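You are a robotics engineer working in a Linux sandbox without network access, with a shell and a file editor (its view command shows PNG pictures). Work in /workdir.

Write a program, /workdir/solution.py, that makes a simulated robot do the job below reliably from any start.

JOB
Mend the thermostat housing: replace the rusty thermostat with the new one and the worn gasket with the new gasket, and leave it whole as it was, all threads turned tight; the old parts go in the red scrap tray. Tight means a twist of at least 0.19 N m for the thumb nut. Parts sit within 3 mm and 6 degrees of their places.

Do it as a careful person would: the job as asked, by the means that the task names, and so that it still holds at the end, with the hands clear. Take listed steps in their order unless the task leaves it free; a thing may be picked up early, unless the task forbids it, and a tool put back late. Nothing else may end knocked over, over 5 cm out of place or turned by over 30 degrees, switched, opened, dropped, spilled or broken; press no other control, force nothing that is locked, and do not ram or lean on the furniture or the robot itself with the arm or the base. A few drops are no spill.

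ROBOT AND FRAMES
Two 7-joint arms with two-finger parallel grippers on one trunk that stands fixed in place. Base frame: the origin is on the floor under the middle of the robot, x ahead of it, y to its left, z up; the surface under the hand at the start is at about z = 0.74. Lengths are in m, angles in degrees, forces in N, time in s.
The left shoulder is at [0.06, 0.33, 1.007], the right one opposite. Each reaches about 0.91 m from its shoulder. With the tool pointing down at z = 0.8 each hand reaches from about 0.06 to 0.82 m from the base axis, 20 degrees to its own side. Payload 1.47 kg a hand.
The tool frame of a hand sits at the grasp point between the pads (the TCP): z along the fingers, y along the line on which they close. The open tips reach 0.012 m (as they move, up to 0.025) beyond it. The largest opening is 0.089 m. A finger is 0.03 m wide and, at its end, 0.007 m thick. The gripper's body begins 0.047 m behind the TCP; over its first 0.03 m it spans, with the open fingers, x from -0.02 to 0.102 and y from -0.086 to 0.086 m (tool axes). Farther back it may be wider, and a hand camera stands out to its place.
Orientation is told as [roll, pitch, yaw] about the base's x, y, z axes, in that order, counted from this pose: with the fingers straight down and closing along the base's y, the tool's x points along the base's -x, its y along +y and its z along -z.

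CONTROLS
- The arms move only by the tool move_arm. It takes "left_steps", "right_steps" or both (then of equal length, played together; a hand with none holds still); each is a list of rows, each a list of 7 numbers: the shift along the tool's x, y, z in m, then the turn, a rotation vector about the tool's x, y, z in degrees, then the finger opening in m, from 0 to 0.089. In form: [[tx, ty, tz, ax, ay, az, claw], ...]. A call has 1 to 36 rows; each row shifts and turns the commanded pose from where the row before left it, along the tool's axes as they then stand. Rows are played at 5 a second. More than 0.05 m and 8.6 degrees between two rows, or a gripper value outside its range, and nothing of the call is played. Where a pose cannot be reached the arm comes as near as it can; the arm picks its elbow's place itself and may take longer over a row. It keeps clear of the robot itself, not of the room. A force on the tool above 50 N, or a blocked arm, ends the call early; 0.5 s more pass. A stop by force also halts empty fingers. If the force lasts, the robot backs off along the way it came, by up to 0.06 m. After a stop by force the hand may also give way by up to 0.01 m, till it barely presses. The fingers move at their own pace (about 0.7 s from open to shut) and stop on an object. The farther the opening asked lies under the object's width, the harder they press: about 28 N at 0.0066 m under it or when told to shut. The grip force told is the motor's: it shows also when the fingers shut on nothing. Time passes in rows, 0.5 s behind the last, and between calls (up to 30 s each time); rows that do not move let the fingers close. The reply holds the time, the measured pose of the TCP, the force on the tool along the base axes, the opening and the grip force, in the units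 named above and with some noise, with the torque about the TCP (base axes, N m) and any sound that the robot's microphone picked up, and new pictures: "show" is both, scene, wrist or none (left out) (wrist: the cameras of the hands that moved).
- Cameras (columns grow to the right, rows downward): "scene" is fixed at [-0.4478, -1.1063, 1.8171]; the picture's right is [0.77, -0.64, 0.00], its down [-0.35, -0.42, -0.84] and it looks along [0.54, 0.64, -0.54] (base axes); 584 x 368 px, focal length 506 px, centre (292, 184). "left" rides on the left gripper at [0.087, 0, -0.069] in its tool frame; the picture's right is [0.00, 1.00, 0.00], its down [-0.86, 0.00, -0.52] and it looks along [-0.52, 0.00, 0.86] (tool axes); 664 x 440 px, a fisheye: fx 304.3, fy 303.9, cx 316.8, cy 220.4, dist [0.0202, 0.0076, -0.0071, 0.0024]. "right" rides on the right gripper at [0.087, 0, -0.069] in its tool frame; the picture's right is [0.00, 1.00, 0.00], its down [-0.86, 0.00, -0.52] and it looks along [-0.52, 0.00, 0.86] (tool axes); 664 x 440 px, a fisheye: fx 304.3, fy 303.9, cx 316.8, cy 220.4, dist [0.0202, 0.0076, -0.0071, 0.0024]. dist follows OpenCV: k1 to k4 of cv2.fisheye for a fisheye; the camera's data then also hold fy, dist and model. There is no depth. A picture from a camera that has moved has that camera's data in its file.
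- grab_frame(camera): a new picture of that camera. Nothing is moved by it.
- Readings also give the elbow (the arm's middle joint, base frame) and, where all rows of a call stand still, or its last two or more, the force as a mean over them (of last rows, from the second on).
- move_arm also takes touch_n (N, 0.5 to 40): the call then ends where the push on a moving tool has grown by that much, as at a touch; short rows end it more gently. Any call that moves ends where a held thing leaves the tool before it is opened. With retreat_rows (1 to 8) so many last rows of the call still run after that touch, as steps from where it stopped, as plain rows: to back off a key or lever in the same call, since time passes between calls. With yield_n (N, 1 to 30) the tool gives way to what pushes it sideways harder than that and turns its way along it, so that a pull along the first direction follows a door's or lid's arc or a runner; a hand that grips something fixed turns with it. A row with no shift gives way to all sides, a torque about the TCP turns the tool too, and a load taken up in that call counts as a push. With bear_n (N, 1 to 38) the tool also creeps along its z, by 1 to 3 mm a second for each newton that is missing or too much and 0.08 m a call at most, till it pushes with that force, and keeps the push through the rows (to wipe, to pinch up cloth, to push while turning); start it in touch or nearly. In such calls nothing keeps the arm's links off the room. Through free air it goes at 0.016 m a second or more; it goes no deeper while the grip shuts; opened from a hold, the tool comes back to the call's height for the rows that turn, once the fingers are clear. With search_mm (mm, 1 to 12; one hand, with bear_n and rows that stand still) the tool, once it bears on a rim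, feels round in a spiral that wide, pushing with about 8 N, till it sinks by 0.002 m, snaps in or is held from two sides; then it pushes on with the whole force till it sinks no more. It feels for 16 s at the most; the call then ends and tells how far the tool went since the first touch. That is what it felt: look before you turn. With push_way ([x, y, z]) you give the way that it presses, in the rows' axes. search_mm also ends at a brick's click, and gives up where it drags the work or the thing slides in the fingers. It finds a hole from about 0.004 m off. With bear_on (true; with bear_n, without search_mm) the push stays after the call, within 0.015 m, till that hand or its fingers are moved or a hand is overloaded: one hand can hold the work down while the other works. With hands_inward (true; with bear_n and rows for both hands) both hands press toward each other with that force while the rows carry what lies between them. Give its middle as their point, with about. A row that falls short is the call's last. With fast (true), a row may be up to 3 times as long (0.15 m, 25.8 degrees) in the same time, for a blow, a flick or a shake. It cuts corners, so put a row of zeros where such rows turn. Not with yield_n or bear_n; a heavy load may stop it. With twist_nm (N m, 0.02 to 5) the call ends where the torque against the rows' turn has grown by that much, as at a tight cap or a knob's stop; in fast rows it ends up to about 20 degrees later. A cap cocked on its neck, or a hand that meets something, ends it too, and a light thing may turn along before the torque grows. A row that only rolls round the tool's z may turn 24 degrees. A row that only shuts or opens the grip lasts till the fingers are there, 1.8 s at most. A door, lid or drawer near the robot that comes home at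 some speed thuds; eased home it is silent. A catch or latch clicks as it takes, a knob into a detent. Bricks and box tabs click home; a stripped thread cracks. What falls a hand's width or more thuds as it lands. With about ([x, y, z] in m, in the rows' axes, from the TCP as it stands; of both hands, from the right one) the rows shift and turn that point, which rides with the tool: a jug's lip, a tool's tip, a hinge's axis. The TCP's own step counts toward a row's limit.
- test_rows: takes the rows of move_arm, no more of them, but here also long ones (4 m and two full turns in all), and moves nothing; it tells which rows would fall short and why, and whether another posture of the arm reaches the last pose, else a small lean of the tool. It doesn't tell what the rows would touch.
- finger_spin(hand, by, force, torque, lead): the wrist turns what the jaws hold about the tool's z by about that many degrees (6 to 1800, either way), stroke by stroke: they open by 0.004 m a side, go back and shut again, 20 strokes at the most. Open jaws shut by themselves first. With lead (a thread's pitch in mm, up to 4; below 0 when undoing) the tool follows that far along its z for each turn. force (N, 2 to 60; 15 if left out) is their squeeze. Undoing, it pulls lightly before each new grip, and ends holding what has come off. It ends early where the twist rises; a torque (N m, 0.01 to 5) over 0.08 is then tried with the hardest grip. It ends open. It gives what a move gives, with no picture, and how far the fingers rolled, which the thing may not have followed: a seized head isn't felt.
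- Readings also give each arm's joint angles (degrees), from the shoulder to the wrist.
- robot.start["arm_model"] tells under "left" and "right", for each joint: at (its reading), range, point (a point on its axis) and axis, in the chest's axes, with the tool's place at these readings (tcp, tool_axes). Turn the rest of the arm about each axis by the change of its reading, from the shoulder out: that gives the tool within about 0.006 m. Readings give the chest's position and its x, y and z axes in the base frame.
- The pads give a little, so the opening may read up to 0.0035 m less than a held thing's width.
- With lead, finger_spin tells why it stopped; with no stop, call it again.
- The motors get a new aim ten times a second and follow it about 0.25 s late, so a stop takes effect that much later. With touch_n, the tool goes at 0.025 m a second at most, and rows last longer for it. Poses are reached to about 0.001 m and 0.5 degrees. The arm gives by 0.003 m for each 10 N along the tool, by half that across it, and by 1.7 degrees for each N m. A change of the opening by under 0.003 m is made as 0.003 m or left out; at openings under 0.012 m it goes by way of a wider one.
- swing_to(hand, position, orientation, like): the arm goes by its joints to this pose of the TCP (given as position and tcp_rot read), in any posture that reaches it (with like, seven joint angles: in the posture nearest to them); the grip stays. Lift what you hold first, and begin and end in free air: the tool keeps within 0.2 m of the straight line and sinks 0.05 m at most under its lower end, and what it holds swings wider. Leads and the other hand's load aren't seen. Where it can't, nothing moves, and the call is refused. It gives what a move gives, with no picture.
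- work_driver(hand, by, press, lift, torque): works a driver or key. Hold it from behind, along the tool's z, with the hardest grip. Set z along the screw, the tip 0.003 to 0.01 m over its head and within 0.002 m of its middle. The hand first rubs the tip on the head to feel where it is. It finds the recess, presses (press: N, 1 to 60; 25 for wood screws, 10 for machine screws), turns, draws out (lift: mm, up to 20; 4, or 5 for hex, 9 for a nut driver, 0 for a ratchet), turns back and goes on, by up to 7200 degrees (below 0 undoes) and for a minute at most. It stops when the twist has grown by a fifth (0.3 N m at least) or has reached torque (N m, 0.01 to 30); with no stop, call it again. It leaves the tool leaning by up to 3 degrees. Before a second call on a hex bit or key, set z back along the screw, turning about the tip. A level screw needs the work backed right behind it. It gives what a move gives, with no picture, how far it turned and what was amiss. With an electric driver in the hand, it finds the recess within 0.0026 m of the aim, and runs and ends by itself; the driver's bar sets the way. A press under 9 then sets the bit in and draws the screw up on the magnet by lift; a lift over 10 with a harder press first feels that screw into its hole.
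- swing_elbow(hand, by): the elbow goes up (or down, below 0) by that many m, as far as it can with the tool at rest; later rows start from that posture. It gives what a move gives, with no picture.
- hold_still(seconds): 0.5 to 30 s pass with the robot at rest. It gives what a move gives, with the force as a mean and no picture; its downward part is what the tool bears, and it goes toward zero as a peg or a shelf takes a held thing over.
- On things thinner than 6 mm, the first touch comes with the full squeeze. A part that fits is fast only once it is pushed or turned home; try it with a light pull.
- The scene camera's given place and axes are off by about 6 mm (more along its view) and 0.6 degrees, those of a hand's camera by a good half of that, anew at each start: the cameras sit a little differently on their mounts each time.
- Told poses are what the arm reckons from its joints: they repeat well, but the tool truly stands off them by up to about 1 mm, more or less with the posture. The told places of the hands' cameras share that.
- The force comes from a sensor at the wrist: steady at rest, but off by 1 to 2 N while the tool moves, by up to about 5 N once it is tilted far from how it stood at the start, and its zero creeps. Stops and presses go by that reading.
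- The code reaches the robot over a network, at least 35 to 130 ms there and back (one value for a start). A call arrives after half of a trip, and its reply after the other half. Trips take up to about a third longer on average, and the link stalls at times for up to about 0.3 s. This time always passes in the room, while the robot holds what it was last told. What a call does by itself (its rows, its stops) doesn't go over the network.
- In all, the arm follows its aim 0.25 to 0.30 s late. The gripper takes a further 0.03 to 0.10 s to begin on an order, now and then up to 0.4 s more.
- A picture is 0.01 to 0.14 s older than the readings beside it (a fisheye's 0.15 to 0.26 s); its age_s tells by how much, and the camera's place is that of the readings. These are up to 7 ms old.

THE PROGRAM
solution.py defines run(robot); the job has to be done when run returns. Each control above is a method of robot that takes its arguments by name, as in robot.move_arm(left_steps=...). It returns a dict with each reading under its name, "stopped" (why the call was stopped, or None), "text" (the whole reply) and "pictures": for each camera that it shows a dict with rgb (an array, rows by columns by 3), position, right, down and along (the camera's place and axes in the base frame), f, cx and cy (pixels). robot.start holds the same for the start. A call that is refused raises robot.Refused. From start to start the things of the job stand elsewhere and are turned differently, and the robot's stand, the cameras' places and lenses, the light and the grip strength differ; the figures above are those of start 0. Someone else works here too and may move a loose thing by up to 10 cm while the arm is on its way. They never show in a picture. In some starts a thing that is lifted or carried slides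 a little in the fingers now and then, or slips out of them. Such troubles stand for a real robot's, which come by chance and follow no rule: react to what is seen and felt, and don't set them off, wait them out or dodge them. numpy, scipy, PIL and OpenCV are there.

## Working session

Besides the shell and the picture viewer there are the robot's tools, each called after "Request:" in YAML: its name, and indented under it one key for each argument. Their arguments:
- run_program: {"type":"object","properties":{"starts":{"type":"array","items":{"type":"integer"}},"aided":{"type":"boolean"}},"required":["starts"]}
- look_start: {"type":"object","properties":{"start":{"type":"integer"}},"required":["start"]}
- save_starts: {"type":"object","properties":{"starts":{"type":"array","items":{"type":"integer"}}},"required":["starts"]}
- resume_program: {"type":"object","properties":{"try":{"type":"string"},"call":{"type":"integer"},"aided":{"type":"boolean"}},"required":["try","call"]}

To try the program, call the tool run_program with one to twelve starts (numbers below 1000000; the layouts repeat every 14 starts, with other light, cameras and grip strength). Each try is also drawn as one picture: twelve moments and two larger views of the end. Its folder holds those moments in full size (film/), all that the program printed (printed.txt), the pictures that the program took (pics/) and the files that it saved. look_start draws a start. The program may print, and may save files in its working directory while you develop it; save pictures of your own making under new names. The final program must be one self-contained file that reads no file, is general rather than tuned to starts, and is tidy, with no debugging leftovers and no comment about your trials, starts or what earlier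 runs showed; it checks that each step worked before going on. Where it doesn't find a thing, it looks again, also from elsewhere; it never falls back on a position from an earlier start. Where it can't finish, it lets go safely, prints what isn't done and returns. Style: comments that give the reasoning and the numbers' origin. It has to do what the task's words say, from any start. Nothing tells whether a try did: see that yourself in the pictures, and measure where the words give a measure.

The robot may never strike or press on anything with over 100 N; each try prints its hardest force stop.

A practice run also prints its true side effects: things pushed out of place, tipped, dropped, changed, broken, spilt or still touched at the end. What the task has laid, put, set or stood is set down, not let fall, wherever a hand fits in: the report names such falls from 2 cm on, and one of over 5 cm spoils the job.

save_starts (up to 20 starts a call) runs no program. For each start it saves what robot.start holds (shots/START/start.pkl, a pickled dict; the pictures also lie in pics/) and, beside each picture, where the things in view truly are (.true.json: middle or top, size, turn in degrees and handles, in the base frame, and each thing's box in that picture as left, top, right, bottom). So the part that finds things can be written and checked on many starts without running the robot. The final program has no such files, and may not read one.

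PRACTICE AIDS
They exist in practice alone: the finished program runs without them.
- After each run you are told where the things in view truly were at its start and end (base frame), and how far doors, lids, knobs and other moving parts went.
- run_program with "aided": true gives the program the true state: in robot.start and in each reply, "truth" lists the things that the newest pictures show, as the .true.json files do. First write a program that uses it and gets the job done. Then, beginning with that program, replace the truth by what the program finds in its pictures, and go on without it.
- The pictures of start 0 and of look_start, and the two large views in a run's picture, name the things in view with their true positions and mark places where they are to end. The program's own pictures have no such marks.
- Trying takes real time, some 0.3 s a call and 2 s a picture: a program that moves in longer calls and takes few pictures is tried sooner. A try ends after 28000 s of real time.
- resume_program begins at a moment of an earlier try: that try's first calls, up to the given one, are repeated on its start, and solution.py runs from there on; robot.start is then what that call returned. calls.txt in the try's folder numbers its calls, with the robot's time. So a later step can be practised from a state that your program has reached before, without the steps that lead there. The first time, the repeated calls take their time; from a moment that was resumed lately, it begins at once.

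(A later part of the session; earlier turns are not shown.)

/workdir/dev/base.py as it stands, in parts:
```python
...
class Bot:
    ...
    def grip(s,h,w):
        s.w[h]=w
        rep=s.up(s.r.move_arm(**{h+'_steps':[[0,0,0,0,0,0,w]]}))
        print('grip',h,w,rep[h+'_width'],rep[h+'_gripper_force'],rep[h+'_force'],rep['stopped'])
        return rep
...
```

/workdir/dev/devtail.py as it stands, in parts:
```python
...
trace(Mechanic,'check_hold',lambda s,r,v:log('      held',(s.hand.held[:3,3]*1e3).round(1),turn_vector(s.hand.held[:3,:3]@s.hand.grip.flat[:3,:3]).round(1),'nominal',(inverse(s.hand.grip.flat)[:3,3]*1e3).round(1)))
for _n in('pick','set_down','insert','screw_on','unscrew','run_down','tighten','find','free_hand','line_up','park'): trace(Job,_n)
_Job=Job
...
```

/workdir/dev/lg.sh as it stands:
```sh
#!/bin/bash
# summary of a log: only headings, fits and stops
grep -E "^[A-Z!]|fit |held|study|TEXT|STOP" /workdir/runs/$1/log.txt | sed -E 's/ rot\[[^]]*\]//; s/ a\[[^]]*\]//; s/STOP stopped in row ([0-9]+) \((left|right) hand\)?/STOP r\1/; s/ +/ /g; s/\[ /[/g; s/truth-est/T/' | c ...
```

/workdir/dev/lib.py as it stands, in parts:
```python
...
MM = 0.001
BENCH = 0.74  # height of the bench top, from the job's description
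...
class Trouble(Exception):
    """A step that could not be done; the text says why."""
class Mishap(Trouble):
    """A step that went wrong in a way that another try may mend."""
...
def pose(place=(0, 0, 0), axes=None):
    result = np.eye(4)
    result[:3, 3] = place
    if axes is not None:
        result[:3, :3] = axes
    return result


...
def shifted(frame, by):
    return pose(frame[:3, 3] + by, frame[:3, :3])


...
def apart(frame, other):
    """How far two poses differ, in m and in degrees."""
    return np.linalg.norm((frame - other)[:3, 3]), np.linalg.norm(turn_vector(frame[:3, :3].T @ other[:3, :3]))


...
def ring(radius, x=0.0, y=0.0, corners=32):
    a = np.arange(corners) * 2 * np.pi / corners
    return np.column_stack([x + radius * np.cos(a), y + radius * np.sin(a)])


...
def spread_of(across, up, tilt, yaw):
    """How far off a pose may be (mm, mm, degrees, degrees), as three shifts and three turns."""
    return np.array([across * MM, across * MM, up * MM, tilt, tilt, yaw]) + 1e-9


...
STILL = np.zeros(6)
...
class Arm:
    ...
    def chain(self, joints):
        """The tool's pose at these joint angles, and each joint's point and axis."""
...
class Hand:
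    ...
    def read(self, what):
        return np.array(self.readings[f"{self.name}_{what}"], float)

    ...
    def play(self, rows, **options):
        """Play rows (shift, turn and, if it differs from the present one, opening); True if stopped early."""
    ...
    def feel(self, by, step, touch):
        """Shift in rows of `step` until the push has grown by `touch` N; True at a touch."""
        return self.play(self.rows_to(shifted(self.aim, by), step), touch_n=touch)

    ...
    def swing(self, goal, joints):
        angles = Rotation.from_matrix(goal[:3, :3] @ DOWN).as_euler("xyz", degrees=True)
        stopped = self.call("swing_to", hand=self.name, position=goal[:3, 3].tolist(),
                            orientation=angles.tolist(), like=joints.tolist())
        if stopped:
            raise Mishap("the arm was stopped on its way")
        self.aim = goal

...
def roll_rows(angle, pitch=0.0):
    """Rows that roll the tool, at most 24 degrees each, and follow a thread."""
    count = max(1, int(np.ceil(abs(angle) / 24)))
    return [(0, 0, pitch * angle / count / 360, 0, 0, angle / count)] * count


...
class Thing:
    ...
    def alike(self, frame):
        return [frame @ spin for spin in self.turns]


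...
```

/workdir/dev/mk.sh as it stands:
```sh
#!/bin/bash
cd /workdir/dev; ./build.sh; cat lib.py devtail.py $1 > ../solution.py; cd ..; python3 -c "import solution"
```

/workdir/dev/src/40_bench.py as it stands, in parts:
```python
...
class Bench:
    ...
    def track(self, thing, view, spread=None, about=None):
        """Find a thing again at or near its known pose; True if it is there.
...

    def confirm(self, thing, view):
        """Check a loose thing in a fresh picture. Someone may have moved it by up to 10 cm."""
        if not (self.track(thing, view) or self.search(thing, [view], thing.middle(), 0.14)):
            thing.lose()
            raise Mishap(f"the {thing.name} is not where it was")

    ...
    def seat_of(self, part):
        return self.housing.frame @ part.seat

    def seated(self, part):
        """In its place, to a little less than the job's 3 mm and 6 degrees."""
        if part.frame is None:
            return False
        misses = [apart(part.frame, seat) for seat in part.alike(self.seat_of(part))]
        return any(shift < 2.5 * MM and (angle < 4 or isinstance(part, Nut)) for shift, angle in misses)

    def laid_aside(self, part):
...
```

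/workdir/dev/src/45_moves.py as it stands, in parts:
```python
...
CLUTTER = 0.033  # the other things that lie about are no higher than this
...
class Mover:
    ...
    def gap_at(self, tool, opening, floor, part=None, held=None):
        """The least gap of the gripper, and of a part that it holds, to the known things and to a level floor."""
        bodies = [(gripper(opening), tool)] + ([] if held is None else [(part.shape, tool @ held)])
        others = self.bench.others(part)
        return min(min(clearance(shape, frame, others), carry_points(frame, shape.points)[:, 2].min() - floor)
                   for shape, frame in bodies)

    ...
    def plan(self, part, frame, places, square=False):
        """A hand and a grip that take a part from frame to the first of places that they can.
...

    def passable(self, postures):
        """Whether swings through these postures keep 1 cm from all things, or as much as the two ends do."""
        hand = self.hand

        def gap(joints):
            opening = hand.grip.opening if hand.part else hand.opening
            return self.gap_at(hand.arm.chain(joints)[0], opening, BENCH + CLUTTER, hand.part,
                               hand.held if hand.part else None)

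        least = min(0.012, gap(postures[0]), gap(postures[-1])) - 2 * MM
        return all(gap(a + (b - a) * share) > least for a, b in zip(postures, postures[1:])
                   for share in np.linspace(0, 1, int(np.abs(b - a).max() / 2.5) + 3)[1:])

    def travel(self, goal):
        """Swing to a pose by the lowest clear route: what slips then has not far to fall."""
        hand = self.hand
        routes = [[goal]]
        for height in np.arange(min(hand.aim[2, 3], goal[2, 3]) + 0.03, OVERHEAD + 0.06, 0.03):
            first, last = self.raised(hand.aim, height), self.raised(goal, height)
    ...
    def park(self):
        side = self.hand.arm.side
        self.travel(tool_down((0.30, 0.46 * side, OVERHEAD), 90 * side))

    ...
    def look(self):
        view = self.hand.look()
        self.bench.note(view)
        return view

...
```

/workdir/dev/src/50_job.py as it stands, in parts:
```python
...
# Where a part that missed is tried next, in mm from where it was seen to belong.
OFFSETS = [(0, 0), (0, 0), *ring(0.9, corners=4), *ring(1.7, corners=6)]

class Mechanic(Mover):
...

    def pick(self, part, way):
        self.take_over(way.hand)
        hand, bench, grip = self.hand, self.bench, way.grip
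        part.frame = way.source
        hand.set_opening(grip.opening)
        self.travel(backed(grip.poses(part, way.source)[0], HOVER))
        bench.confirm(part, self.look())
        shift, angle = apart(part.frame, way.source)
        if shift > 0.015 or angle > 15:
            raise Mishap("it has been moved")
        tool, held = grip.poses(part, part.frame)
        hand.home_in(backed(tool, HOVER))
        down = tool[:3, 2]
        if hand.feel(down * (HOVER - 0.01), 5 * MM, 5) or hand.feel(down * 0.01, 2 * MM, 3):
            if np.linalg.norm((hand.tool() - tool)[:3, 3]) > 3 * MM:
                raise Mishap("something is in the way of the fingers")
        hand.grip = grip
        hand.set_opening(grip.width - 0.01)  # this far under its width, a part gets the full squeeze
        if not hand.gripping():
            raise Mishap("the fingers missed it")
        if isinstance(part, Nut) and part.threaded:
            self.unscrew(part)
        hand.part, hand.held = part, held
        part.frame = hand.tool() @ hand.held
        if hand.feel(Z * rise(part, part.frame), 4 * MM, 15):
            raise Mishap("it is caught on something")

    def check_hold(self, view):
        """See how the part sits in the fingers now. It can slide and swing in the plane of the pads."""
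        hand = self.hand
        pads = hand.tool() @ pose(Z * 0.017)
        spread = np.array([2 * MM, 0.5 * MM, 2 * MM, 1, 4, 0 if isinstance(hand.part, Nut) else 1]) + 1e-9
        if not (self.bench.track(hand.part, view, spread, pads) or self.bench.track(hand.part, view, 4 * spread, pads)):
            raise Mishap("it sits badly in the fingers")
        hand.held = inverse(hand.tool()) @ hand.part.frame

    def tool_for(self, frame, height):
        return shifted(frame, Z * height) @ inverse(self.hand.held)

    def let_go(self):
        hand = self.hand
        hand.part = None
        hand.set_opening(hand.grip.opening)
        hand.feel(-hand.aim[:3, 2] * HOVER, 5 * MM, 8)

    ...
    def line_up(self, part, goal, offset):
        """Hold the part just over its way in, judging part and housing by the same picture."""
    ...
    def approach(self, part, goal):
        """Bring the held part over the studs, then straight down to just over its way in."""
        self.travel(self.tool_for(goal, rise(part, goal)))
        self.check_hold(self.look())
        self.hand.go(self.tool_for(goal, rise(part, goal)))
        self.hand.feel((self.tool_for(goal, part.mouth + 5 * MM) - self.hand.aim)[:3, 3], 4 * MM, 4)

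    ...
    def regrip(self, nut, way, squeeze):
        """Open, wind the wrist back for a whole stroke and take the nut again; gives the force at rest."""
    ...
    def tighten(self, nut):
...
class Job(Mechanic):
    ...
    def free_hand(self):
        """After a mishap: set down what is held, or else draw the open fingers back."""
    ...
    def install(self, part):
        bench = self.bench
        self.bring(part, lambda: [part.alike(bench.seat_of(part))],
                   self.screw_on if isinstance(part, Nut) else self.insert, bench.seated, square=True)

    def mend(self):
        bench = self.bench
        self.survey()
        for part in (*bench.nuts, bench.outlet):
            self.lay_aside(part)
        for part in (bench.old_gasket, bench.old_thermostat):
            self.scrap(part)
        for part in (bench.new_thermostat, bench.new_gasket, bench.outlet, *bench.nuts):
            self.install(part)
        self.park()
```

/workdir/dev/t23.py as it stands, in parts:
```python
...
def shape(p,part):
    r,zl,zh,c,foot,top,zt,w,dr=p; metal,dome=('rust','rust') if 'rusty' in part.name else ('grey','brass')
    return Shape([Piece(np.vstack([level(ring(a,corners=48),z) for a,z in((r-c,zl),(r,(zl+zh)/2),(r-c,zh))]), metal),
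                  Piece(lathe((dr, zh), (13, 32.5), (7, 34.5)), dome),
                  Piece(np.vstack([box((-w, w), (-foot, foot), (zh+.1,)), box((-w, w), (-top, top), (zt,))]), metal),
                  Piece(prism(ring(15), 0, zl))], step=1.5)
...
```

```bash
cd /workdir/dev; python3 - <<'E'
def sub(f,a,b):
    s=open('src/'+f).read(); assert s.count(a)==1,(f,a,s.count(a)); open('src/'+f,'w').write(s.replace(a,b))
sub('45_moves.py','''    def passable(self, postures):
        """Whether swings through these postures keep 1 cm from all things, or as much as the two ends do."""
        hand = self.hand

        def gap(joints):
            opening = hand.grip.opening if hand.part else hand.opening
            return self.gap_at(hand.arm.chain(joints)[0], opening, BENCH + CLUTTER, hand.part,
                               hand.held if hand.part else None)

        least = min(0.012, gap(postures[0]), gap(postures[-1])) - 2 * MM
        return all(gap(a + (b - a) * share) > least for a, b in zip(postures, postures[1:])
                   for share in np.linspace(0, 1, int(np.abs(b - a).max() / 2.5) + 3)[1:])

    def travel(self, goal):
        """Swing to a pose by the lowest clear route: what slips then has not far to fall."""
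        hand = self.hand
        routes = [[goal]]
''','''    def headroom(self, tool):
        """The gap that the hand, with what it holds, would have to everything at this pose."""
        hand = self.hand
        if hand.part:
            return self.gap_at(tool, hand.grip.opening, BENCH + CLUTTER, hand.part, hand.held)
        return self.gap_at(tool, hand.opening, BENCH + CLUTTER)

    def passable(self, postures):
        """Whether swings through these postures keep 1 cm from all things, or nearly as much as the two ends do."""
        def gap(joints):
            return self.headroom(self.hand.arm.chain(joints)[0])

        least = max(min(0.012, gap(postures[0]), gap(postures[-1])) - 2 * MM, 2 * MM)
        return all(gap(a + (b - a) * share) > least for a, b in zip(postures, postures[1:])
                   for share in np.linspace(0, 1, int(np.abs(b - a).max() / 2.5) + 3)[1:])

    def get_clear(self):
        """Rise straight up until the hand is free to swing."""
        hand = self.hand
        lift = next((by for by in np.arange(0, 0.12, 0.005) if self.headroom(shifted(hand.aim, Z * by)) > 8 * MM), 0)
        if lift and hand.feel(Z * lift, 5 * MM, 15):
            raise Mishap("the hand is caught on something")

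    def travel(self, goal):
        """Swing to a pose by the lowest clear route: what slips then has not far to fall."""
        hand = self.hand
        self.get_clear()
        routes = [[goal]]
''')
sub('50_job.py','''OFFSETS = [(0, 0), (0, 0), *ring(0.9, corners=4), *ring(1.7, corners=6)]''','''OFFSETS = [(0, 0), (0, 0), *ring(1.1, corners=4)]''')
sub('50_job.py','''    def pick(self, part, way):
        self.take_over''','''    def take_hold(self, part, way):
        """Shut the fingers on a part; gives its pose in the hand."""
        self.take_over''')
sub('50_job.py','''            raise Mishap("the fingers missed it")
        if isinstance''','''            raise Mishap("the fingers missed it")
        return held

    def pick(self, part, way):
        held, hand = self.take_hold(part, way), way.hand
        if isinstance''')
sub('50_job.py','''        hand = self.hand
        self.approach(part, goal)
        for offset in OFFSETS:
            self.line_up(part, goal, offset)
            hand.feel(-Z * (part.mouth + 8 * MM), 1.2 * MM, 3)
            if part.frame[2, 3] - goal[2, 3] < 2 * MM:
                self.let_go()
                part.frame = goal
                self.bench.confirm(part, self.look())
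                return
''','''        hand = self.hand
        self.approach(part, goal)
        for tries, offset in enumerate(OFFSETS):
            self.line_up(part, goal, offset)
            hand.feel(-Z * (part.mouth + 8 * MM), 1.2 * MM, 3)
            # A part that hangs askew touches early though it is in. After two misses
            # it is let go even so, and the picture tells.
            if part.frame[2, 3] - goal[2, 3] < (1.8 if tries < 2 else 4) * MM:
                self.let_go()
                part.frame = goal
                self.bench.confirm(part, self.look(), spread_of(2, 2, 3, 3))
                return
''')
sub('40_bench.py','''    def confirm(self, thing, view):
        """Check a loose thing in a fresh picture. Someone may have moved it by up to 10 cm."""
        if not (self.track(thing, view) or''','''    def confirm(self, thing, view, spread=None):
        """Check a loose thing in a fresh picture. Someone may have moved it by up to 10 cm."""
        if not (self.track(thing, view, spread) or''')
sub('40_bench.py','''        misses = [apart(part.frame, seat) for seat in part.alike(self.seat_of(part))]
        return any(shift < 2.5 * MM and (angle < 4 or isinstance(part, Nut)) for shift, angle in misses)
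''','''        middle = pose(part.shape.middle)
        misses = [apart(part.frame @ middle, seat @ middle) for seat in part.alike(self.seat_of(part))]
        return any(shift < 2 * MM and (angle < 4 or isinstance(part, Nut)) for shift, angle in misses)
''')
sub('50_job.py','''        hand = self.hand
        self.regrip(nut, 1, 0.01)
        for _ in range(30):
            hand.play(roll_rows(4) + [STILL, STILL])
            if hand.read("torque")[2] > 0.29:
                nut.tight = True
                return
        raise Trouble(f"the {nut.name} does not get tight")
''','''        """Turn on until the twist is well over the job's 0.19 N m.

        The pads slip at 0.25 to 0.3 N m, which guards the thread. The twist falls
        off a little as soon as the wrist stands, so a reading then errs on the safe side."""
        hand = self.hand
        self.regrip(nut, 1, 0.01)
        unloaded = hand.read("torque")[2]
        for _ in range(6):
            stopped = hand.play([(0, 0, 0, 0, 0, 4)] * 8, twist_nm=0.3)
            if stopped or hand.read("torque")[2] - unloaded > 0.22:
                nut.tight = True
                return
''')
sub('50_job.py','''    def mend(self):''','''    def check_nut(self, nut):
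        """Try a nut again: the gasket settles under the second one."""
        nut.tight = False
        for _ in range(3):
            try:
                way = self.plan(nut, nut.frame, [nut.alike(nut.frame)], square=True)
                self.take_hold(nut, way)
                self.tighten(nut)
                return self.let_go()
            except Mishap as mishap:
                print(f"{nut.name}: {mishap}; trying again")
                self.free_hand()

    def mend(self):''')
sub('50_job.py','''            self.install(part)
        self.park()''','''            self.install(part)
        self.check_nut(bench.nuts[0])
        self.park()''')
sub('devtail.py'.replace('devtail.py','../devtail.py'),"'find','free_hand'","'find','check_nut','free_hand'")
E
./mk.sh
```

```text
(no output)
```

Request:
run_program:
  starts: [1,13,2,7,10,12]
  aided: true

```text
start 1: the program ran to its end; ended at 736 s after 388 calls; force stops 0; side effects: none; picture: runs/017_start1/film.png
truly, at the start (base frame, m): new thermostat middle [0.668, -0.269, 0.763], turned -130.0 degrees; new gasket middle [0.605, -0.451, 0.758], turned 163.0 degrees; water outlet middle [0.6, -0.03, 0.855], turned -90.0 degrees; thumb nut middle [0.595, 0.024, 0.834], turned -90.0 degrees; thumb nut middle [0.595, -0.084, 0.834], turned -90.0 degrees; worn gasket middle [0.595, -0.03, 0.81], turned -90.0 degrees; red scrap tray top [0.586, 0.217, 0.744], turned -69.0 degrees; red scrap tray middle [0.586, 0.217, 0.752], turned -69.0 degrees
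truly, at the end (base frame, m): new gasket middle [0.595, -0.03, 0.81], turned 90.0 degrees; water outlet middle [0.599, -0.031, 0.855], turned -90.0 degrees; thumb nut middle [0.595, 0.024, 0.834], turned 84.0 degrees; thumb nut middle [0.595, -0.084, 0.834], turned 157.0 degrees; rusty thermostat middle [0.639, 0.161, 0.767], turned -70.0 degrees; worn gasket middle [0.578, 0.244, 0.75], turned -69.0 degrees; red scrap tray top [0.586, 0.217, 0.744], turned -69.0 degrees; belt pulley middle [0.467, -0.43, 0.749], turned -92.0 degrees

start 13: the program ran to its end; ended at 777 s after 414 calls; force stops 0; side effects: none; picture: runs/017_start13/film.png
truly, at the start (base frame, m): new thermostat middle [0.501, -0.192, 0.763], turned -157.0 degrees; new gasket middle [0.612, -0.436, 0.758], turned 137.0 degrees; water outlet middle [0.65, -0.03, 0.855], turned -90.0 degrees; thumb nut middle [0.645, 0.024, 0.834], turned -90.0 degrees; thumb nut middle [0.645, -0.084, 0.834], turned -90.0 degrees; worn gasket middle [0.645, -0.03, 0.81], turned -90.0 degrees; red scrap tray top [0.575, 0.235, 0.744], turned -75.0 degrees; drilled block middle [0.625, -0.24, 0.756], turned -90.0 degrees; belt pulley middle [0.517, -0.43, 0.749], turned -92.0 degrees
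truly, at the end (base frame, m): new thermostat middle [0.645, -0.03, 0.798], turned -90.0 degrees; new gasket middle [0.645, -0.029, 0.81], turned 90.0 degrees; water outlet middle [0.65, -0.029, 0.855], turned -90.0 degrees; thumb nut middle [0.645, 0.024, 0.834], turned 19.0 degrees; thumb nut middle [0.645, -0.084, 0.834], turned 49.0 degrees; rusty thermostat middle [0.587, 0.309, 0.767], turned -75.0 degrees; worn gasket middle [0.582, 0.209, 0.75], turned -75.0 degrees; red scrap tray top [0.575, 0.235, 0.744], turned -75.0 degrees; belt pulley middle [0.517, -0.43, 0.749], turned -92.0 degrees

start 2: the program ran to its end; ended at 719 s after 373 calls; force stops 0; side effects: none; picture: runs/017_start2/film.png
truly, at the start (base frame, m): new thermostat middle [0.466, -0.072, 0.763], turned -80.0 degrees; new gasket middle [0.661, -0.432, 0.756], turned -80.0 degrees; water outlet middle [0.65, 0.02, 0.855], turned -90.0 degrees; thumb nut middle [0.645, 0.074, 0.834], turned -90.0 degrees; thumb nut middle [0.645, -0.034, 0.834], turned -90.0 degrees; worn gasket middle [0.645, 0.02, 0.81], turned -90.0 degrees; red scrap tray top [0.777, 0.227, 0.744], turned -84.0 degrees; drilled block middle [0.625, -0.19, 0.756], turned -90.0 degrees; belt pulley middle [0.517, -0.38, 0.749], turned -92.0 degrees
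truly, at the end (base frame, m): new gasket middle [0.645, 0.021, 0.81], turned -90.0 degrees; water outlet middle [0.65, 0.02, 0.855], turned -90.0 degrees; thumb nut middle [0.645, 0.074, 0.834], turned 7.0 degrees; thumb nut middle [0.645, -0.034, 0.834], turned 77.0 degrees; rusty thermostat middle [0.754, 0.155, 0.767], turned -55.0 degrees; worn gasket middle [0.775, 0.255, 0.75], turned -84.0 degrees; red scrap tray top [0.777, 0.227, 0.744], turned -84.0 degrees; belt pulley middle [0.517, -0.38, 0.749], turned -92.0 degrees

start 7: the program ran to its end; ended at 885 s after 489 calls; force stops 0; side effects: none; picture: runs/017_start7/film.png
truly, at the start (base frame, m): new thermostat middle [0.501, 0.038, 0.763], turned 118.0 degrees; new gasket middle [0.761, -0.246, 0.757], turned 158.0 degrees; water outlet middle [0.65, 0.17, 0.855], turned -90.0 degrees; thumb nut middle [0.645, 0.224, 0.834], turned -90.0 degrees; thumb nut middle [0.645, 0.116, 0.834], turned -90.0 degrees; worn gasket middle [0.645, 0.17, 0.81], turned -90.0 degrees; red scrap tray top [0.76, 0.404, 0.744], turned -112.0 degrees; belt pulley middle [0.517, -0.23, 0.749], turned -92.0 degrees; drilled block middle [0.625, -0.04, 0.756], turned -90.0 degrees
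truly, at the end (base frame, m): new gasket middle [0.645, 0.171, 0.81], turned 90.0 degrees; water outlet middle [0.65, 0.17, 0.855], turned -90.0 degrees; thumb nut middle [0.645, 0.224, 0.834], turned -27.0 degrees; thumb nut middle [0.645, 0.116, 0.834], turned 91.0 degrees; rusty thermostat middle [0.757, 0.48, 0.767], turned -22.0 degrees; worn gasket middle [0.755, 0.374, 0.75], turned -112.0 degrees; red scrap tray top [0.76, 0.404, 0.744], turned -112.0 degrees
new gasket: it has been moved; trying again

start 10: the program ran to its end; ended at 475 s after 260 calls; force stops 0; side effects: stat new is still touched; picture: runs/017_start10/film.png
truly, at the start (base frame, m): new thermostat middle [0.799, 0.015, 0.763], turned 4.0 degrees; new gasket middle [0.737, -0.276, 0.762], turned -70.0 degrees; water outlet middle [0.7, 0.12, 0.855], turned -90.0 degrees; thumb nut middle [0.695, 0.174, 0.834], turned -90.0 degrees; thumb nut middle [0.695, 0.066, 0.834], turned -90.0 degrees; worn gasket middle [0.695, 0.12, 0.81], turned -90.0 degrees; red scrap tray top [0.638, 0.387, 0.744], turned -100.0 degrees
truly, at the end (base frame, m): new thermostat middle [0.809, 0.018, 0.764], turned 6.0 degrees; new gasket middle [0.737, -0.276, 0.762], turned -70.0 degrees; water outlet middle [0.535, 0.111, 0.787], turned -75.0 degrees; thumb nut middle [0.52, 0.22, 0.756], turned 113.0 degrees; thumb nut middle [0.53, -0.001, 0.756], turned 103.0 degrees; rusty thermostat middle [0.656, 0.31, 0.767], turned -100.0 degrees; worn gasket middle [0.643, 0.414, 0.75], turned -100.0 degrees; red scrap tray top [0.638, 0.387, 0.744], turned -100.0 degrees; drilled block middle [0.675, -0.09, 0.756], turned -90.0 degrees; thermostat leaflet middle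 [1.008, 0.045, 0.873], turned -76.0 degrees; ribbed board middle [0.716, -0.287, 0.748], turned -55.0 degrees; belt pulley middle [0.567, -0.28, 0.749], turned -92.0 degrees; red scrap tray middle [0.638, 0.387, 0.752], turned -100.0 degrees
new thermostat: it has been moved; trying again
new thermostat: something is in the way of the fingers; trying again
new thermostat: something is in the way of the fingers; trying again
new thermostat: something is in the way of the fingers; trying again
new thermostat: something is in the way of the fingers; trying again
new thermostat: something is in the way of the fingers; trying again
new thermostat: something is in the way of the fingers; trying again
new thermostat: something is in the way of the fingers; trying again
new thermostat: something is in the way of the fingers; trying again
new thermostat: something is in the way of the fingers; trying again
Traceback (most recent call last):
  File "solution.py", line 1606, in run
    try: _run(SPY)
         ~~~~^^^^^
  File "solution.py", line 1544, in run
    Job(robot).mend()
    ~~~~~~~~~~~~~~~^^
  File "solution.py", line 1538, in mend
    self.install(part)
    ~~~~~~~~~~~~^^^^^^
  File "solution.py", line 1514, in install
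    self.bring(part, lambda: [part.alike(bench.seat_of(part))],
    ~~~~~~~~~~^^^^^^^^^^^^^^^^^^^^^^^^^^^^^^^^^^^^^^^^^^^^^^^^^
  File "solution.py", line 1480, in bring
    raise Trouble(f"the {part.name} could not be brought to its place")
<run_path>.Trouble: the new thermostat could not be brought to its place

start 12: the program ran to its end; ended at 460 s after 223 calls; force stops 0; side effects: none; picture: runs/017_start12/film.png
truly, at the start (base frame, m): new thermostat middle [0.449, 0.012, 0.763], turned -144.0 degrees; new gasket middle [0.802, -0.241, 0.757], turned 39.0 degrees; water outlet middle [0.7, 0.17, 0.855], turned -90.0 degrees; thumb nut middle [0.695, 0.224, 0.834], turned -90.0 degrees; thumb nut middle [0.695, 0.116, 0.834], turned -90.0 degrees; worn gasket middle [0.695, 0.17, 0.81], turned -90.0 degrees; red scrap tray top [0.643, 0.434, 0.744], turned -104.0 degrees; belt pulley middle [0.567, -0.23, 0.749], turned -92.0 degrees; drilled block middle [0.675, -0.04, 0.756], turned -90.0 degrees
truly, at the end (base frame, m): new thermostat middle [0.472, 0.042, 0.761], turned -155.0 degrees; new gasket middle [0.802, -0.241, 0.757], turned 39.0 degrees; water outlet middle [0.534, 0.163, 0.787], turned -60.0 degrees; thumb nut middle [0.519, 0.27, 0.756], turned 12.0 degrees; thumb nut middle [0.539, 0.051, 0.756], turned 28.0 degrees; rusty thermostat middle [0.654, 0.358, 0.767], turned -74.0 degrees; worn gasket middle [0.65, 0.461, 0.75], turned -104.0 degrees; red scrap tray top [0.643, 0.434, 0.744], turned -104.0 degrees; belt pulley middle [0.567, -0.23, 0.749], turned -92.0 degrees
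new thermostat: it slipped out of the fingers; trying again
Traceback (most recent call last):
  File "solution.py", line 1606, in run
    try: _run(SPY)
         ~~~~^^^^^
  File "solution.py", line 1544, in run
    Job(robot).mend()
    ~~~~~~~~~~~~~~~^^
  File "solution.py", line 1538, in mend
    self.install(part)
    ~~~~~~~~~~~~^^^^^^
  File "solution.py", line 1514, in install
    self.bring(part, lambda: [part.alike(bench.seat_of(part))],
    ~~~~~~~~~~^^^^^^^^^^^^^^^^^^^^^^^^^^^^^^^^^^^^^^^^^^^^^^^^^
  File "solution.py", line 1462, in bring
    self.find(thing)
    ~~~~~~~~~^^^^^^^
  File "solution.py", line 1588, in g
    try: r=f(self,*a,**k)
           ~^^^^^^^^^^^^^
  File "solution.py", line 1218, in find
    raise Trouble(f"the {thing.name} is nowhere to be seen")
<run_path>.Trouble: the new thermostat is nowhere to be seen
```

```bash
cd /workdir; dev/lg.sh 017_start12 170 | grep -A16 "PICK new thermostat" | head -24; grep -B14 "!!! Mishap" runs/017_start12/log.txt | cut -c1-220 | sed -E 's/ +/ /g'; echo ======; dev/lg.sh 017_start10 170 | grep -A26 "PICK new thermostat" | head -34
```

```text
PICK new thermostat ('left', 0)
 fit new thermostat q0.92 l0.79 s0.86 [449.9 11.6 763.4] yaw -53.9 tilt 0.0 | T [-0.9 0.4 -0.4] yaw -54 tilt 0
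 fit new thermostat q0.92 l0.80 s0.86 [449.9 11.7 763.3] yaw -53.9 tilt 0.0 | T [-0.9 0.3 -0.3] yaw -54 tilt 0
 191 371.5 l 14r d[0. -0. -55.] touch_n=15 -> [450.2 10.8 837.3] w2.3 F[0.2 -0.9 0.1] T0.01 J7 -104 STOP r10: the held thing left the tool; the commanded pose is now the
!!! Mishap pick it slipped out of the fingers
FREE_HAND
FIND new thermostat
 fit new thermostat q0.34 l0.26 s0.30 [715.6 -239.4 763.2] yaw -21.8 tilt 0.0 | T [-243.6 281.4 -2.2] yaw -65 tilt 59
 fit new thermostat q0.34 l0.31 s0.32 [732.4 -229.2 763.3] yaw 78.7 tilt 0.0 | T [-260.4 271.2 -2.3] yaw -65 tilt 59
 fit new thermostat q0.49 l0.25 s0.35 [709.6 -218.3 763.2] yaw 99.3 tilt 0.0 | T [-237.6 260.3 -2.2] yaw -65 tilt 59
 fit new thermostat q0.41 l0.28 s0.33 [739.4 -163.5 763.2] yaw 93.8 tilt 0.0 | T [-267.4 205.5 -2.2] yaw -65 tilt 59
 fit new thermostat q0.38 l0.36 s0.37 [733.7 -153.4 763.2] yaw 106.8 tilt 0.0 | T [-261.7 195.4 -2.2] yaw -65 tilt 59
PARK
 fit new thermostat q0.35 l0.32 s0.34 [683.9 -79.3 763.2] yaw 14.4 tilt 0.0 | T [-211.9 121.3 -2.2] yaw -65 tilt 59
PARK
 fit new thermostat q0.44 l0.30 s0.37 [747.7 -153.8 763.2] yaw 143.1 tilt 0.0 | T [-275.7 195.8 -2.2] yaw -65 tilt 59
PARK
 183 358.5 l 1r d[0. 0. 0.] a[0. 0. 0.] show=wrist -> [654.2 361. 858.7] rot[ 0. 2.4 105.9] w28.4 F[-0.1 -0.3 -0.3] m0.1 T0.00 J7 -79 
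 fit rusty thermostat q0.65 l0.43 s0.53 [654.8 357.9 767.2] yaw 16.5 tilt 0.0 | truth-est [-0.8 0.1 -0.2] yaw 16 tilt 0
 fit rusty thermostat q0.69 l0.45 s0.56 [654.8 357.7 767.8] yaw 16.4 tilt 0.0 | truth-est [-0.8 0.3 -0.8] yaw 16 tilt 0
PICK new thermostat ('left', 0)
 184 360.4 l swing_to -> [447.1 11.7 885.5] rot[-0.1 -0.4 35.3] w28.4 F[-0.1 -0.5 0.4] T0.02 J7 -104 
 185 361.3 l swing_to -> [447.8 11.2 855.1] rot[ 0.2 -0.1 35.5] w28.4 F[ 0.2 -0.4 0.4] T0.01 J7 -104 
 186 362.2 l 1r d[0. 0. 0.] a[0. 0. 0.] show=wrist -> [447.9 11.3 855.5] rot[ 0.1 -0.1 35.5] w28.4 F[ 0. -0.5 0.4] m0.5 T0.01 J7 -104 
 fit new thermostat q0.92 l0.79 s0.86 [449.9 11.6 763.4] yaw -53.9 tilt 0.0 | truth-est [-0.9 0.4 -0.4] yaw -54 tilt 0
 fit new thermostat q0.92 l0.80 s0.86 [449.9 11.7 763.3] yaw -53.9 tilt 0.0 | truth-est [-0.9 0.3 -0.3] yaw -54 tilt 0
 187 363.4 l 2r d[-1.6 -1. -0. ] a[ 0. -0. -0.7] -> [450. 11.4 855.2] rot[ 0.2 -0.1 36. ] w28.4 F[ 0. -0.2 0.5] T0.01 J7 -104 
 188 366.0 l 10r d[ 0. 0. 45.] a[0. 0. 0.] touch_n=5 -> [449.7 11.4 809.8] rot[ 0.2 -0.1 36. ] w28.4 F[-0.1 -0.6 0.4] T0.00 J7 -104 
 189 367.9 l 6r d[-0. -0. 10.] a[0. 0. 0.] touch_n=3 -> [449.9 11.2 800.3] rot[ 0.1 -0.1 36. ] w28.4 F[-0.1 -0.3 0.8] T0.00 J7 -104 
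 190 369.1 l 1r d[0. 0. 0.] a[0. 0. 0.] -> [449.9 11.2 800.3] rot[ 0.1 -0.1 36. ] w12.1 F[ 0. -0.3 0.3] m0.4 T0.00 J7 -104 
 191 371.5 l 14r d[ 0. -0. -55.] a[0. 0. 0.] touch_n=15 -> [450.2 10.8 837.3] rot[ 0.1 -0.1 36. ] w2.3 F[ 0.2 -0.9 0.1] T0.01 J7 -104 STOP stopped in row 10 (left hand): the held thing left the tool; the commanded 
!!! Mishap pick it slipped out of the fingers
======
PICK new thermostat ('right', 5)
PARK
 study right [-1.71 1.91 -5.37 0.16 0.11 0.03] [695.3 119.7 782.3] yaw -0.0 tilt 0.1 | T [-52.3 294.3 -32.3] yaw -10 tilt 0
 fit new thermostat q0.62 l0.59 s0.60 [799.4 14.7 763.1] yaw 141.3 tilt 0.0 | T [-0.4 0.3 -0.1] yaw 94 tilt 0
 fit new thermostat q0.90 l0.77 s0.83 [799.3 14.7 763. ] yaw 94.5 tilt 0.0 | T [-0.3 0.3 0. ] yaw 94 tilt 0
!!! Mishap pick it has been moved
FREE_HAND
PICK new thermostat ('right', 5)
 fit new thermostat q0.85 l0.74 s0.80 [799.8 14.6 763. ] yaw 94.4 tilt 0.0 | T [-0.8 0.4 -0. ] yaw 94 tilt 0
 fit new thermostat q0.85 l0.74 s0.80 [799.8 14.6 763. ] yaw 94.3 tilt 0.0 | T [-0.8 0.4 0. ] yaw 94 tilt 0
 193 376.2 r 6r d[0. 0. 10.] touch_n=3 -> [791.4 14.1 798.7] w27.6 F[-1.1 -0.5 2.3] T0.05 J7 36 STOP r6: the force on the tool changed by as much as was asked; the 
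!!! Mishap pick something is in the way of the fingers
FREE_HAND
PICK new thermostat ('right', 5)
 fit new thermostat q0.85 l0.76 s0.80 [800.5 15.1 763. ] yaw 94.8 tilt 0.0 | T [-0.5 -0.1 1. ] yaw 95 tilt 0
 fit new thermostat q0.87 l0.76 s0.81 [800.4 15.1 763.2] yaw 94.8 tilt 0.0 | T [-0.4 -0.1 0.8] yaw 95 tilt 0
 202 389.2 r 6r d[-0. -0. 10.] touch_n=3 -> [791.5 14.8 798.4] w27.6 F[-1.1 -0.7 2.2] T0.06 J7 36 STOP r6: the force on the tool changed by as much as was asked; the 
!!! Mishap pick something is in the way of the fingers
FREE_HAND
PICK new thermostat ('right', 5)
 fit new thermostat q0.86 l0.75 s0.80 [801.7 15.5 763.1] yaw 95.6 tilt 0.0 | T [-0.7 0.5 0.9] yaw 95 tilt 0
 fit new thermostat q0.86 l0.75 s0.80 [801.9 15.5 763.1] yaw 95.6 tilt 0.0 | T [-0.9 0.5 0.9] yaw 95 tilt 0
 208 399.1 r 5r d[0. -0. 10.] touch_n=3 -> [792.5 15.1 798.9] w27.6 F[-1.2 -0.7 2.2] T0.04 J7 35 STOP r5: the force on the tool changed by as much as was asked; the 
!!! Mishap pick something is in the way of the fingers
FREE_HAND
PICK new thermostat ('right', 5)
 fit new thermostat q0.85 l0.75 s0.80 [802.7 16.1 763.1] yaw 95.1 tilt 0.0 | T [-0.7 -0.1 0.9] yaw 95 tilt 0
 fit new thermostat q0.85 l0.75 s0.80 [802.7 16.2 763.2] yaw 95.1 tilt 0.0 | T [-0.7 -0.2 0.8] yaw 95 tilt 0
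 217 412.3 r 6r d[0. 0. 10.] touch_n=3 -> [794.6 15.7 798.6] w27.6 F[-1.1 -0.4 1.8] T0.03 J7 34 STOP r6: the force on the tool changed by as much as was asked; the 
!!! Mishap pick something is in the way of the fingers
FREE_HAND
PICK new thermostat ('right', 5)
 fit new thermostat q0.88 l0.76 s0.82 [804.1 16.2 763.1] yaw 95.8 tilt 0.0 | T [-1.1 -0.2 0.9] yaw 95 tilt 0
 fit new thermostat q0.87 l0.76 s0.81 [804.1 16.2 763. ] yaw 95.8 tilt 0.0 | T [-1.1 -0.2 1. ] yaw 95 tilt 0
```

```bash
cd /workdir; for s in 1 13 2 7 10 12; do echo == $s; grep -E "^ +held" runs/017_start$s/log.txt | sed -E 's/ +/ /g; s/\[ /[/g; s/ held //; s/nominal/n/' | tr '\n' ';' | cut -c1-1500; echo; done; dev/lg.sh 017_start7 170 | grep -B8 -A6 '!!!'
```

```text
== 1
[-0.6 -0. 42.4] [0. 0. -0.] n [0. 0. 43.];[-0.3 -0. 42.4] [-0. -0.1 0. ] n [0. 0. 43.];[3.1 -0. 64.8] [-0. 0. 0.5] n [3. 0. 65.];[52. -0.3 26.1] [-0. -0.2 -0.3] n [51.5 -0. 26. ];[-0.7 0.8 58.1] [-0.8 -2.7 0.4] n [0. 0. 60.];[-0.1 -0. 59.8] [0. -0.3 -0.3] n [0. 0. 60.];[-0. -0.1 59.7] [0. -0.4 -0.3] n [0. 0. 60.];[50.8 0.4 29.3] [-0. -0.4 0.3] n [51.5 -0. 26. ];[50.6 0.4 29.3] [0.1 -0.4 0.4] n [51.5 -0. 26. ];[3.1 -0.2 64.5] [0. 0.4 -0. ] n [3. 0. 65.];[3.1 -0.2 64.5] [0. 0.6 0. ] n [3. 0. 65.];[-0.4 -0.2 42.8] [0. 0.3 -0. ] n [0. 0. 43.];[-0.5 -0.2 43. ] [0. 0.4 -0. ] n [0. 0. 43.];[0.4 -0.2 43. ] [0. 0.1 0. ] n [0. 0. 43.];[0.3 -0.1 43. ] [0. 0.3 0. ] n [0. 0. 43.];

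== 13
[-0.7 0.3 44.8] [-0.4 4.6 0. ] n [0. 0. 43.];[-0.5 -0.2 42.9] [0. -0. 0.] n [0. 0. 43.];[2.9 -0. 64.1] [-0. 0.7 0. ] n [3. 0. 65.];[52.5 0.2 26.5] [-0. -0.1 0.1] n [51.5 -0. 26. ];[-1. -0.1 59.6] [0.2 -3.9 0.3] n [0. 0. 60.];[0.4 -0.1 59.7] [0. 0.1 0.2] n [0. 0. 60.];[0.5 -0.1 60. ] [0. 0.3 0.2] n [0. 0. 60.];[52.1 0.7 26.3] [-0.2 -0.3 0.4] n [51.5 -0. 26. ];[52.1 0.7 26.4] [-0.3 -0.3 0.4] n [51.5 -0. 26. ];[52.1 0.8 26.4] [-0.3 -0.4 0.4] n [51.5 -0. 26. ];[52. 0.6 26.4] [-0.4 -0.5 0.4] n [51.5 -0. 26. ];[52. 0.4 26.3] [-0.3 -0.4 0.3] n [51.5 -0. 26. ];[52. 0.5 26.3] [-0.4 -0.4 0.3] n [51.5 -0. 26. ];[52.1 0.4 26.3] [-0.3 -0.3 0.2] n [51.5 -0. 26. ];[3.4 -0.5 64.1] [0.1 0.5 -0.2] n [3. 0. 65.];[3.5 -0.4 64. ] [0.1 0.7 -0.2] n [3. 0. 65.];[-0.6 -0.2 42.9] [0. -0.1 -0. ] n [0. 0. 43.];[-0.8 -0.2 43. ] [0. -0. -0.] n [0. 0. 43.];[-0.5 -0.3 42.8] [0. 0.1 0. ] n [0. 0. 43.];[-0.3 -0.4 42.6] [0. 0.1 0. ] n [0. 0. 43.];

== 2
[0.1 -0. 43.1] [0. 0.1 -0. ] n [0. 0. 43.];[-0.2 0. 42.5] [-0. 0.1 -0. ] n [0. 0. 43.];[3.2 0.2 64.2] [-0.1 0.1 0.3] n [3. 0. 65.];[52.1 -0.1 26.9] [-0.1 -0.5 -0.4] n [51.5 -0. 26. ];[-6.7 -0.1 57.3] [0. -0.4 -0. ] n [-7.3 0. 58.4];[0.1 -0.1 59.1] [0. 0.2 0. ] n [0. 0. 60.];[0.2 -0.2 59.2] [0. 0.4 0.1] n [0. 0. 60.];[51.9 0.4 27.1] [-0.2 -1.1 0.3] n [51.5 -0. 26. ];[51.9 0.4 27.1] [-0.3 -1.4 0.3] n [51.5 -0. 26. ];[3.3 0.1 63.9] [-0. 0.3 -0.1] n [3. 0. 65.];[3.4 0.1 63.9] [-0.1 0.4 -0.2] n [3. 0. 65.];[0.5 0. 42.7] [0. 0. -0.] n [0. 0. 43.];[0.6 0.1 42.5] [-0. -0. 0.] n [0. 0. 43.];[0.1 -0. 42.9] [-0. 0.2 0. ] n [0. 0. 43.];[0.1 -0. 42.8] [-0. 0.2 -0. ] n [0. 0. 43.];

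== 7
[0.2 0.2 43.3] [-0. -0.1 0. ] n [0. 0. 43.];[0.1 0.2 43.3] [-0. -0.2 -0. ] n [0. 0. 43.];[2.8 0.1 63.9] [-0. -0.3 -0.6] n [3. 0. 65.];[52.3 -0.2 25.8] [0.1 -0.3 0.1] n [51.5 -0. 26. ];[-5.4 -0.2 57.9] [0. -0.1 0.1] n [-7.3 0. 58.4];[-0.1 0. 60. ] [-0. -0. -0.] n [0. 0. 60.];[-0.2 -0. 60.1] [-0. 0. -0.1] n [0. 0. 60.];[28.4 0.6 55.3] [-0.1 0.2 0.7] n [29.1 -0. 55.1];[52.3 -0.3 26.3] [0.1 -0.3 -0.3] n [51.5 -0. 26. ];[52.4 -0.3 26.4] [0.1 -0.3 -0.2] n [51.5 -0. 26. ];[52.4 -0.1 26.4] [0.1 -0.4 -0.2] n [51.5 -0. 26. ];[52.3 -0.1 26.4] [0.1 -0.3 -0.2] n [51.5 -0. 26. ];[52.4 -0.2 26.3] [0.1 -0.4 -0.2] n [51.5 -0. 26. ];[52.3 -0.2 26.3] [0.1 -0.4 -0.2] n [51.5 -0. 26. ];[51.8 -0.3 26.4] [-0. -0.9 -0.2] n [51.5 -0. 26. ];[51.8 -0.2 26.5] [-0.1 -1.2 -0.2] n [51.5 -0. 26. ];[3.5 0.3 64.2] [-0.1 0.1 -0. ] n [3. 0. 65.];[3.5 0.1 64.2] [-0.1 0. -0.1] n [3. 0. 65.];[3.4 0.2 64.4] [-0.1 0.1 0. ] n [3. 0. 65.];[3.4 0.2 64.4] [-0.1 0.2 -0. ] n [3. 0. 65.];[4.5 -0.4 65. ] [0.3 -6.3 -0. ] n [3. 0. 65.];[4.5 -0.1 65.1] [0.3 -6.3 -0.1] n [3. 0. 65.];[4.4 -0.1 64.9] [0.3 -6.3 0. ] n [3. 0. 65.];[0.5 0.1 42.5] [0. -0.1 -0. ] n [0. 0. 43.];[0.8 0. 42.3] [0. -0.2 0. ] n [0. 0. 43.];[0.3 0.1 42.7] [-0. -0.1 0. ] n [0. 0. 43.];[0.2 0.1 42.7] [-0. -0.2 -0. ] n [0. 0. 43.];

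== 10
[0.5 0.1 43.4] [-0. 0. 0.] n [0. 0. 43.];[-0.1 0.1 43.4] [-0. -0. -0.] n [0. 0. 43.];[3. 0. 65.5] [-0. 0.2 0.2] n [3. 0. 65.];[52.1 0.1 26.2] [0. -0.3 -0. ] n [51.5 -0. 26. ];[-2.5 0.1 59.2] [-0.3 -4.8 0. ] n [0. 0. 60.];

== 12
[-0.1 0.1 44.6] [-0. -0.1 0. ] n [0. 0. 43.];[0.4 0. 43.4] [0. -0. -0.] n [0. 0. 43.];[2.6 -0. 64.9] [-0. 0.2 0.4] n [3. 0. 65.];[52.1 -0. 26.2] [-0.2 -0.1 -0.2] n [51.5 -0. 26. ];[-1.8 -0.1 58.1] [0. -2.3 0.1] n [0. 0. 60.];

 192 368.7 l 11r d[0. 0. 12.] touch_n=3 -> [645.6 171.1 834.2] w12.2 F[0.1 0. 1.1] T-0.01 J7 -74 STOP r10: the force on the tool changed by as much as was asked; the 
 fit new thermostat q0.86 l0.61 s0.72 [645.6 172.4 795.9] yaw 0.4 tilt 0.2 | T [-0.6 -1.4 2.1] yaw 180 tilt 0
 fit new thermostat q0.87 l0.61 s0.73 [645.6 172.5 795.5] yaw 0.4 tilt 1.1 | T [-0.6 -1.5 2.5] yaw 180 tilt 0
PICK new gasket ('right', 10)
PARK
 study right [1.11 -1.62 -3.41 0.05 0.23 -0.34] [645.7 169.7 782.8] yaw -0.2 tilt 0.1 | T [109.3 204.3 -32.8] yaw -22 tilt 0
 fit new gasket q0.15 l0.12 s0.14 [771.8 -252.5 744. ] yaw 68.0 tilt 12.8 | T [-10.8 6.5 13. ] yaw 248 tilt 12
 fit new gasket q0.89 l0.85 s0.87 [761.5 -246.1 756.9] yaw 69.3 tilt 12.7 | T [-0.5 0.1 0.1] yaw 248 tilt 12
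!!! Mishap pick it has been moved
FREE_HAND
PICK new gasket ('right', 10)
 fit new gasket q0.89 l0.85 s0.87 [761.5 -246.3 757.2] yaw 69.2 tilt 12.7 | T [-0.5 0.3 -0.2] yaw 248 tilt 12
 fit new gasket q0.89 l0.85 s0.87 [761.5 -246.3 757.2] yaw 69.2 tilt 12.7 | T [-0.5 0.3 -0.2] yaw 248 tilt 12
SET_DOWN new gasket
 fit new gasket q0.84 l0.97 s0.90 [530.8 429. 800.2] yaw 59.2 tilt 0.4 | T [0.2 -0. -0.2] yaw 239 tilt 1
```

```bash
cd /workdir; sed -n '/^INSERT new gasket/,/^PICK water/p' runs/017_start13/log.txt | grep -E "fit|touch|^[A-Z]" | cut -c1-150 | sed -E 's/ +/ /g; s/\[ /[/g; s/truth-est/T/; s/ a\[[^]]*\]//'| awk '!/fit new gasket/ || (++k%2==1)' | head -60
```

```text
INSERT new gasket
 fit new gasket q0.73 l0.97 s0.84 [645.6 -29.4 851.1] yaw -0.2 tilt 0.4 | T [-0.6 1.4 0.9] yaw 180 tilt 1
 220 429.1 r 4r d[-0.1 0.1 15.5] touch_n=4 -> [593.2 -29.1 855.8] rot[-0.1 -0.1 -179.8] w18.0 F[0. -0.2 0.2] T0.00 J7 30 
LINE_UP new gasket
 fit new gasket q0.70 l0.97 s0.82 [645.3 -29.5 835.5] yaw -0.2 tilt 0.5 | T [-0.3 1.5 0.5] yaw 180 tilt 1
 fit housing q0.50 l0.63 s0.57 [644.7 -31.2 782.4] yaw 0.1 tilt 0.1 | T [-62.7 240.2 -32.4] yaw 15 tilt 0
 223 433.1 r 26r d[-0.2 0.2 30. ] touch_n=3 -> [593.7 -29.9 851.1] rot[-0.5 0.5 -179.4] w18.0 F[-0.2 -1.1 0.7] T-0.04 J7 30 STOP 
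LINE_UP new gasket
 fit new gasket q0.71 l0.96 s0.83 [645.1 -29.1 836.1] yaw 0.3 tilt 0.3 | T [-0.1 1.1 0.9] yaw 181 tilt 1
 fit housing q0.59 l0.61 s0.60 [644.1 -31. 782.5] yaw 0.0 tilt 0.1 | T [-62.1 240. -32.5] yaw 15 tilt 0
 230 441.1 r 26r d[-0.2 0.4 30. ] touch_n=3 -> [593.3 -29.7 851.1] rot[-0.5 0.6 -179.5] w18.0 F[0.1 -0.9 0.7] T-0.02 J7 30 STOP 
LINE_UP new gasket
 fit new gasket q0.73 l0.96 s0.84 [645. -28.7 835.8] yaw 0.2 tilt 0.5 | T [0. 0.7 1.2] yaw 180 tilt 0
 fit housing q0.61 l0.61 s0.61 [644.2 -30.8 782.5] yaw 0.0 tilt 0.1 | T [-62.2 239.8 -32.5] yaw 15 tilt 0
 236 448.0 r 26r d[-0.3 0.3 30. ] touch_n=3 -> [593.5 -29.4 851.2] rot[-0.5 0.5 -179.5] w18.0 F[-0.3 -1. 0.6] T-0.03 J7 30 STOP 
LINE_UP new gasket
 fit new gasket q0.71 l0.96 s0.83 [645.9 -28.1 836.3] yaw 0.3 tilt 0.2 | T [-0.9 1.1 0.7] yaw 180 tilt 1
 fit housing q0.60 l0.61 s0.61 [644.3 -30.9 782.6] yaw -0.0 tilt 0.1 | T [-62.3 239.9 -32.6] yaw 15 tilt 0
 243 456.0 r 26r d[-0.2 0.2 30. ] touch_n=3 -> [592.8 -28. 852.2] rot[-0.5 0.4 -179.9] w18.0 F[0.3 -0.7 1.2] T-0.01 J7 30 STOP 
LINE_UP new gasket
 fit new gasket q0.72 l0.96 s0.84 [644.2 -28.2 835.9] yaw -0.2 tilt 0.2 | T [-0.2 1.2 0.1] yaw 180 tilt 0
 fit housing q0.57 l0.65 s0.61 [644.4 -31. 782.5] yaw 0.1 tilt 0.1 | T [-62.4 240. -32.5] yaw 15 tilt 0
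 250 464.0 r 26r d[-0.3 0.3 30. ] touch_n=3 -> [591.5 -28.7 851.7] rot[-0.5 0.7 -179.4] w18.0 F[-0.4 -0.7 1.6] T0.00 J7 30 STOP s
LINE_UP new gasket
 fit new gasket q0.71 l0.96 s0.83 [643.6 -28.1 835.7] yaw 0.4 tilt 0.3 | T [-0.6 1.1 0.3] yaw 180 tilt 1
 fit housing q0.51 l0.64 s0.57 [644.8 -30.8 782.5] yaw 0.1 tilt 0.1 | T [-62.8 239.8 -32.5] yaw 15 tilt 0
 254 472.4 r 26r d[-0.1 0.2 30. ] touch_n=3 -> [593.3 -30.6 830.1] rot[-0.5 0.1 -179.4] w18.0 F[-0.1 -0.6 1. ] T0.00 J7 30 STOP s
 256 476.3 r 11r d[-0. 0. -55.] touch_n=8 -> [593. -31.7 885.1] rot[-0.5 0.1 -179.4] w30.5 F[-0.2 -0.6 0.4] T-0.01 J7 29 
 fit new gasket q0.80 l0.95 s0.87 [645.1 -30.2 809.9] yaw 0.5 tilt 0.1 | T [-0.1 1.2 0.1] yaw 180 tilt 0
PICK water outlet ('right', 0)
```

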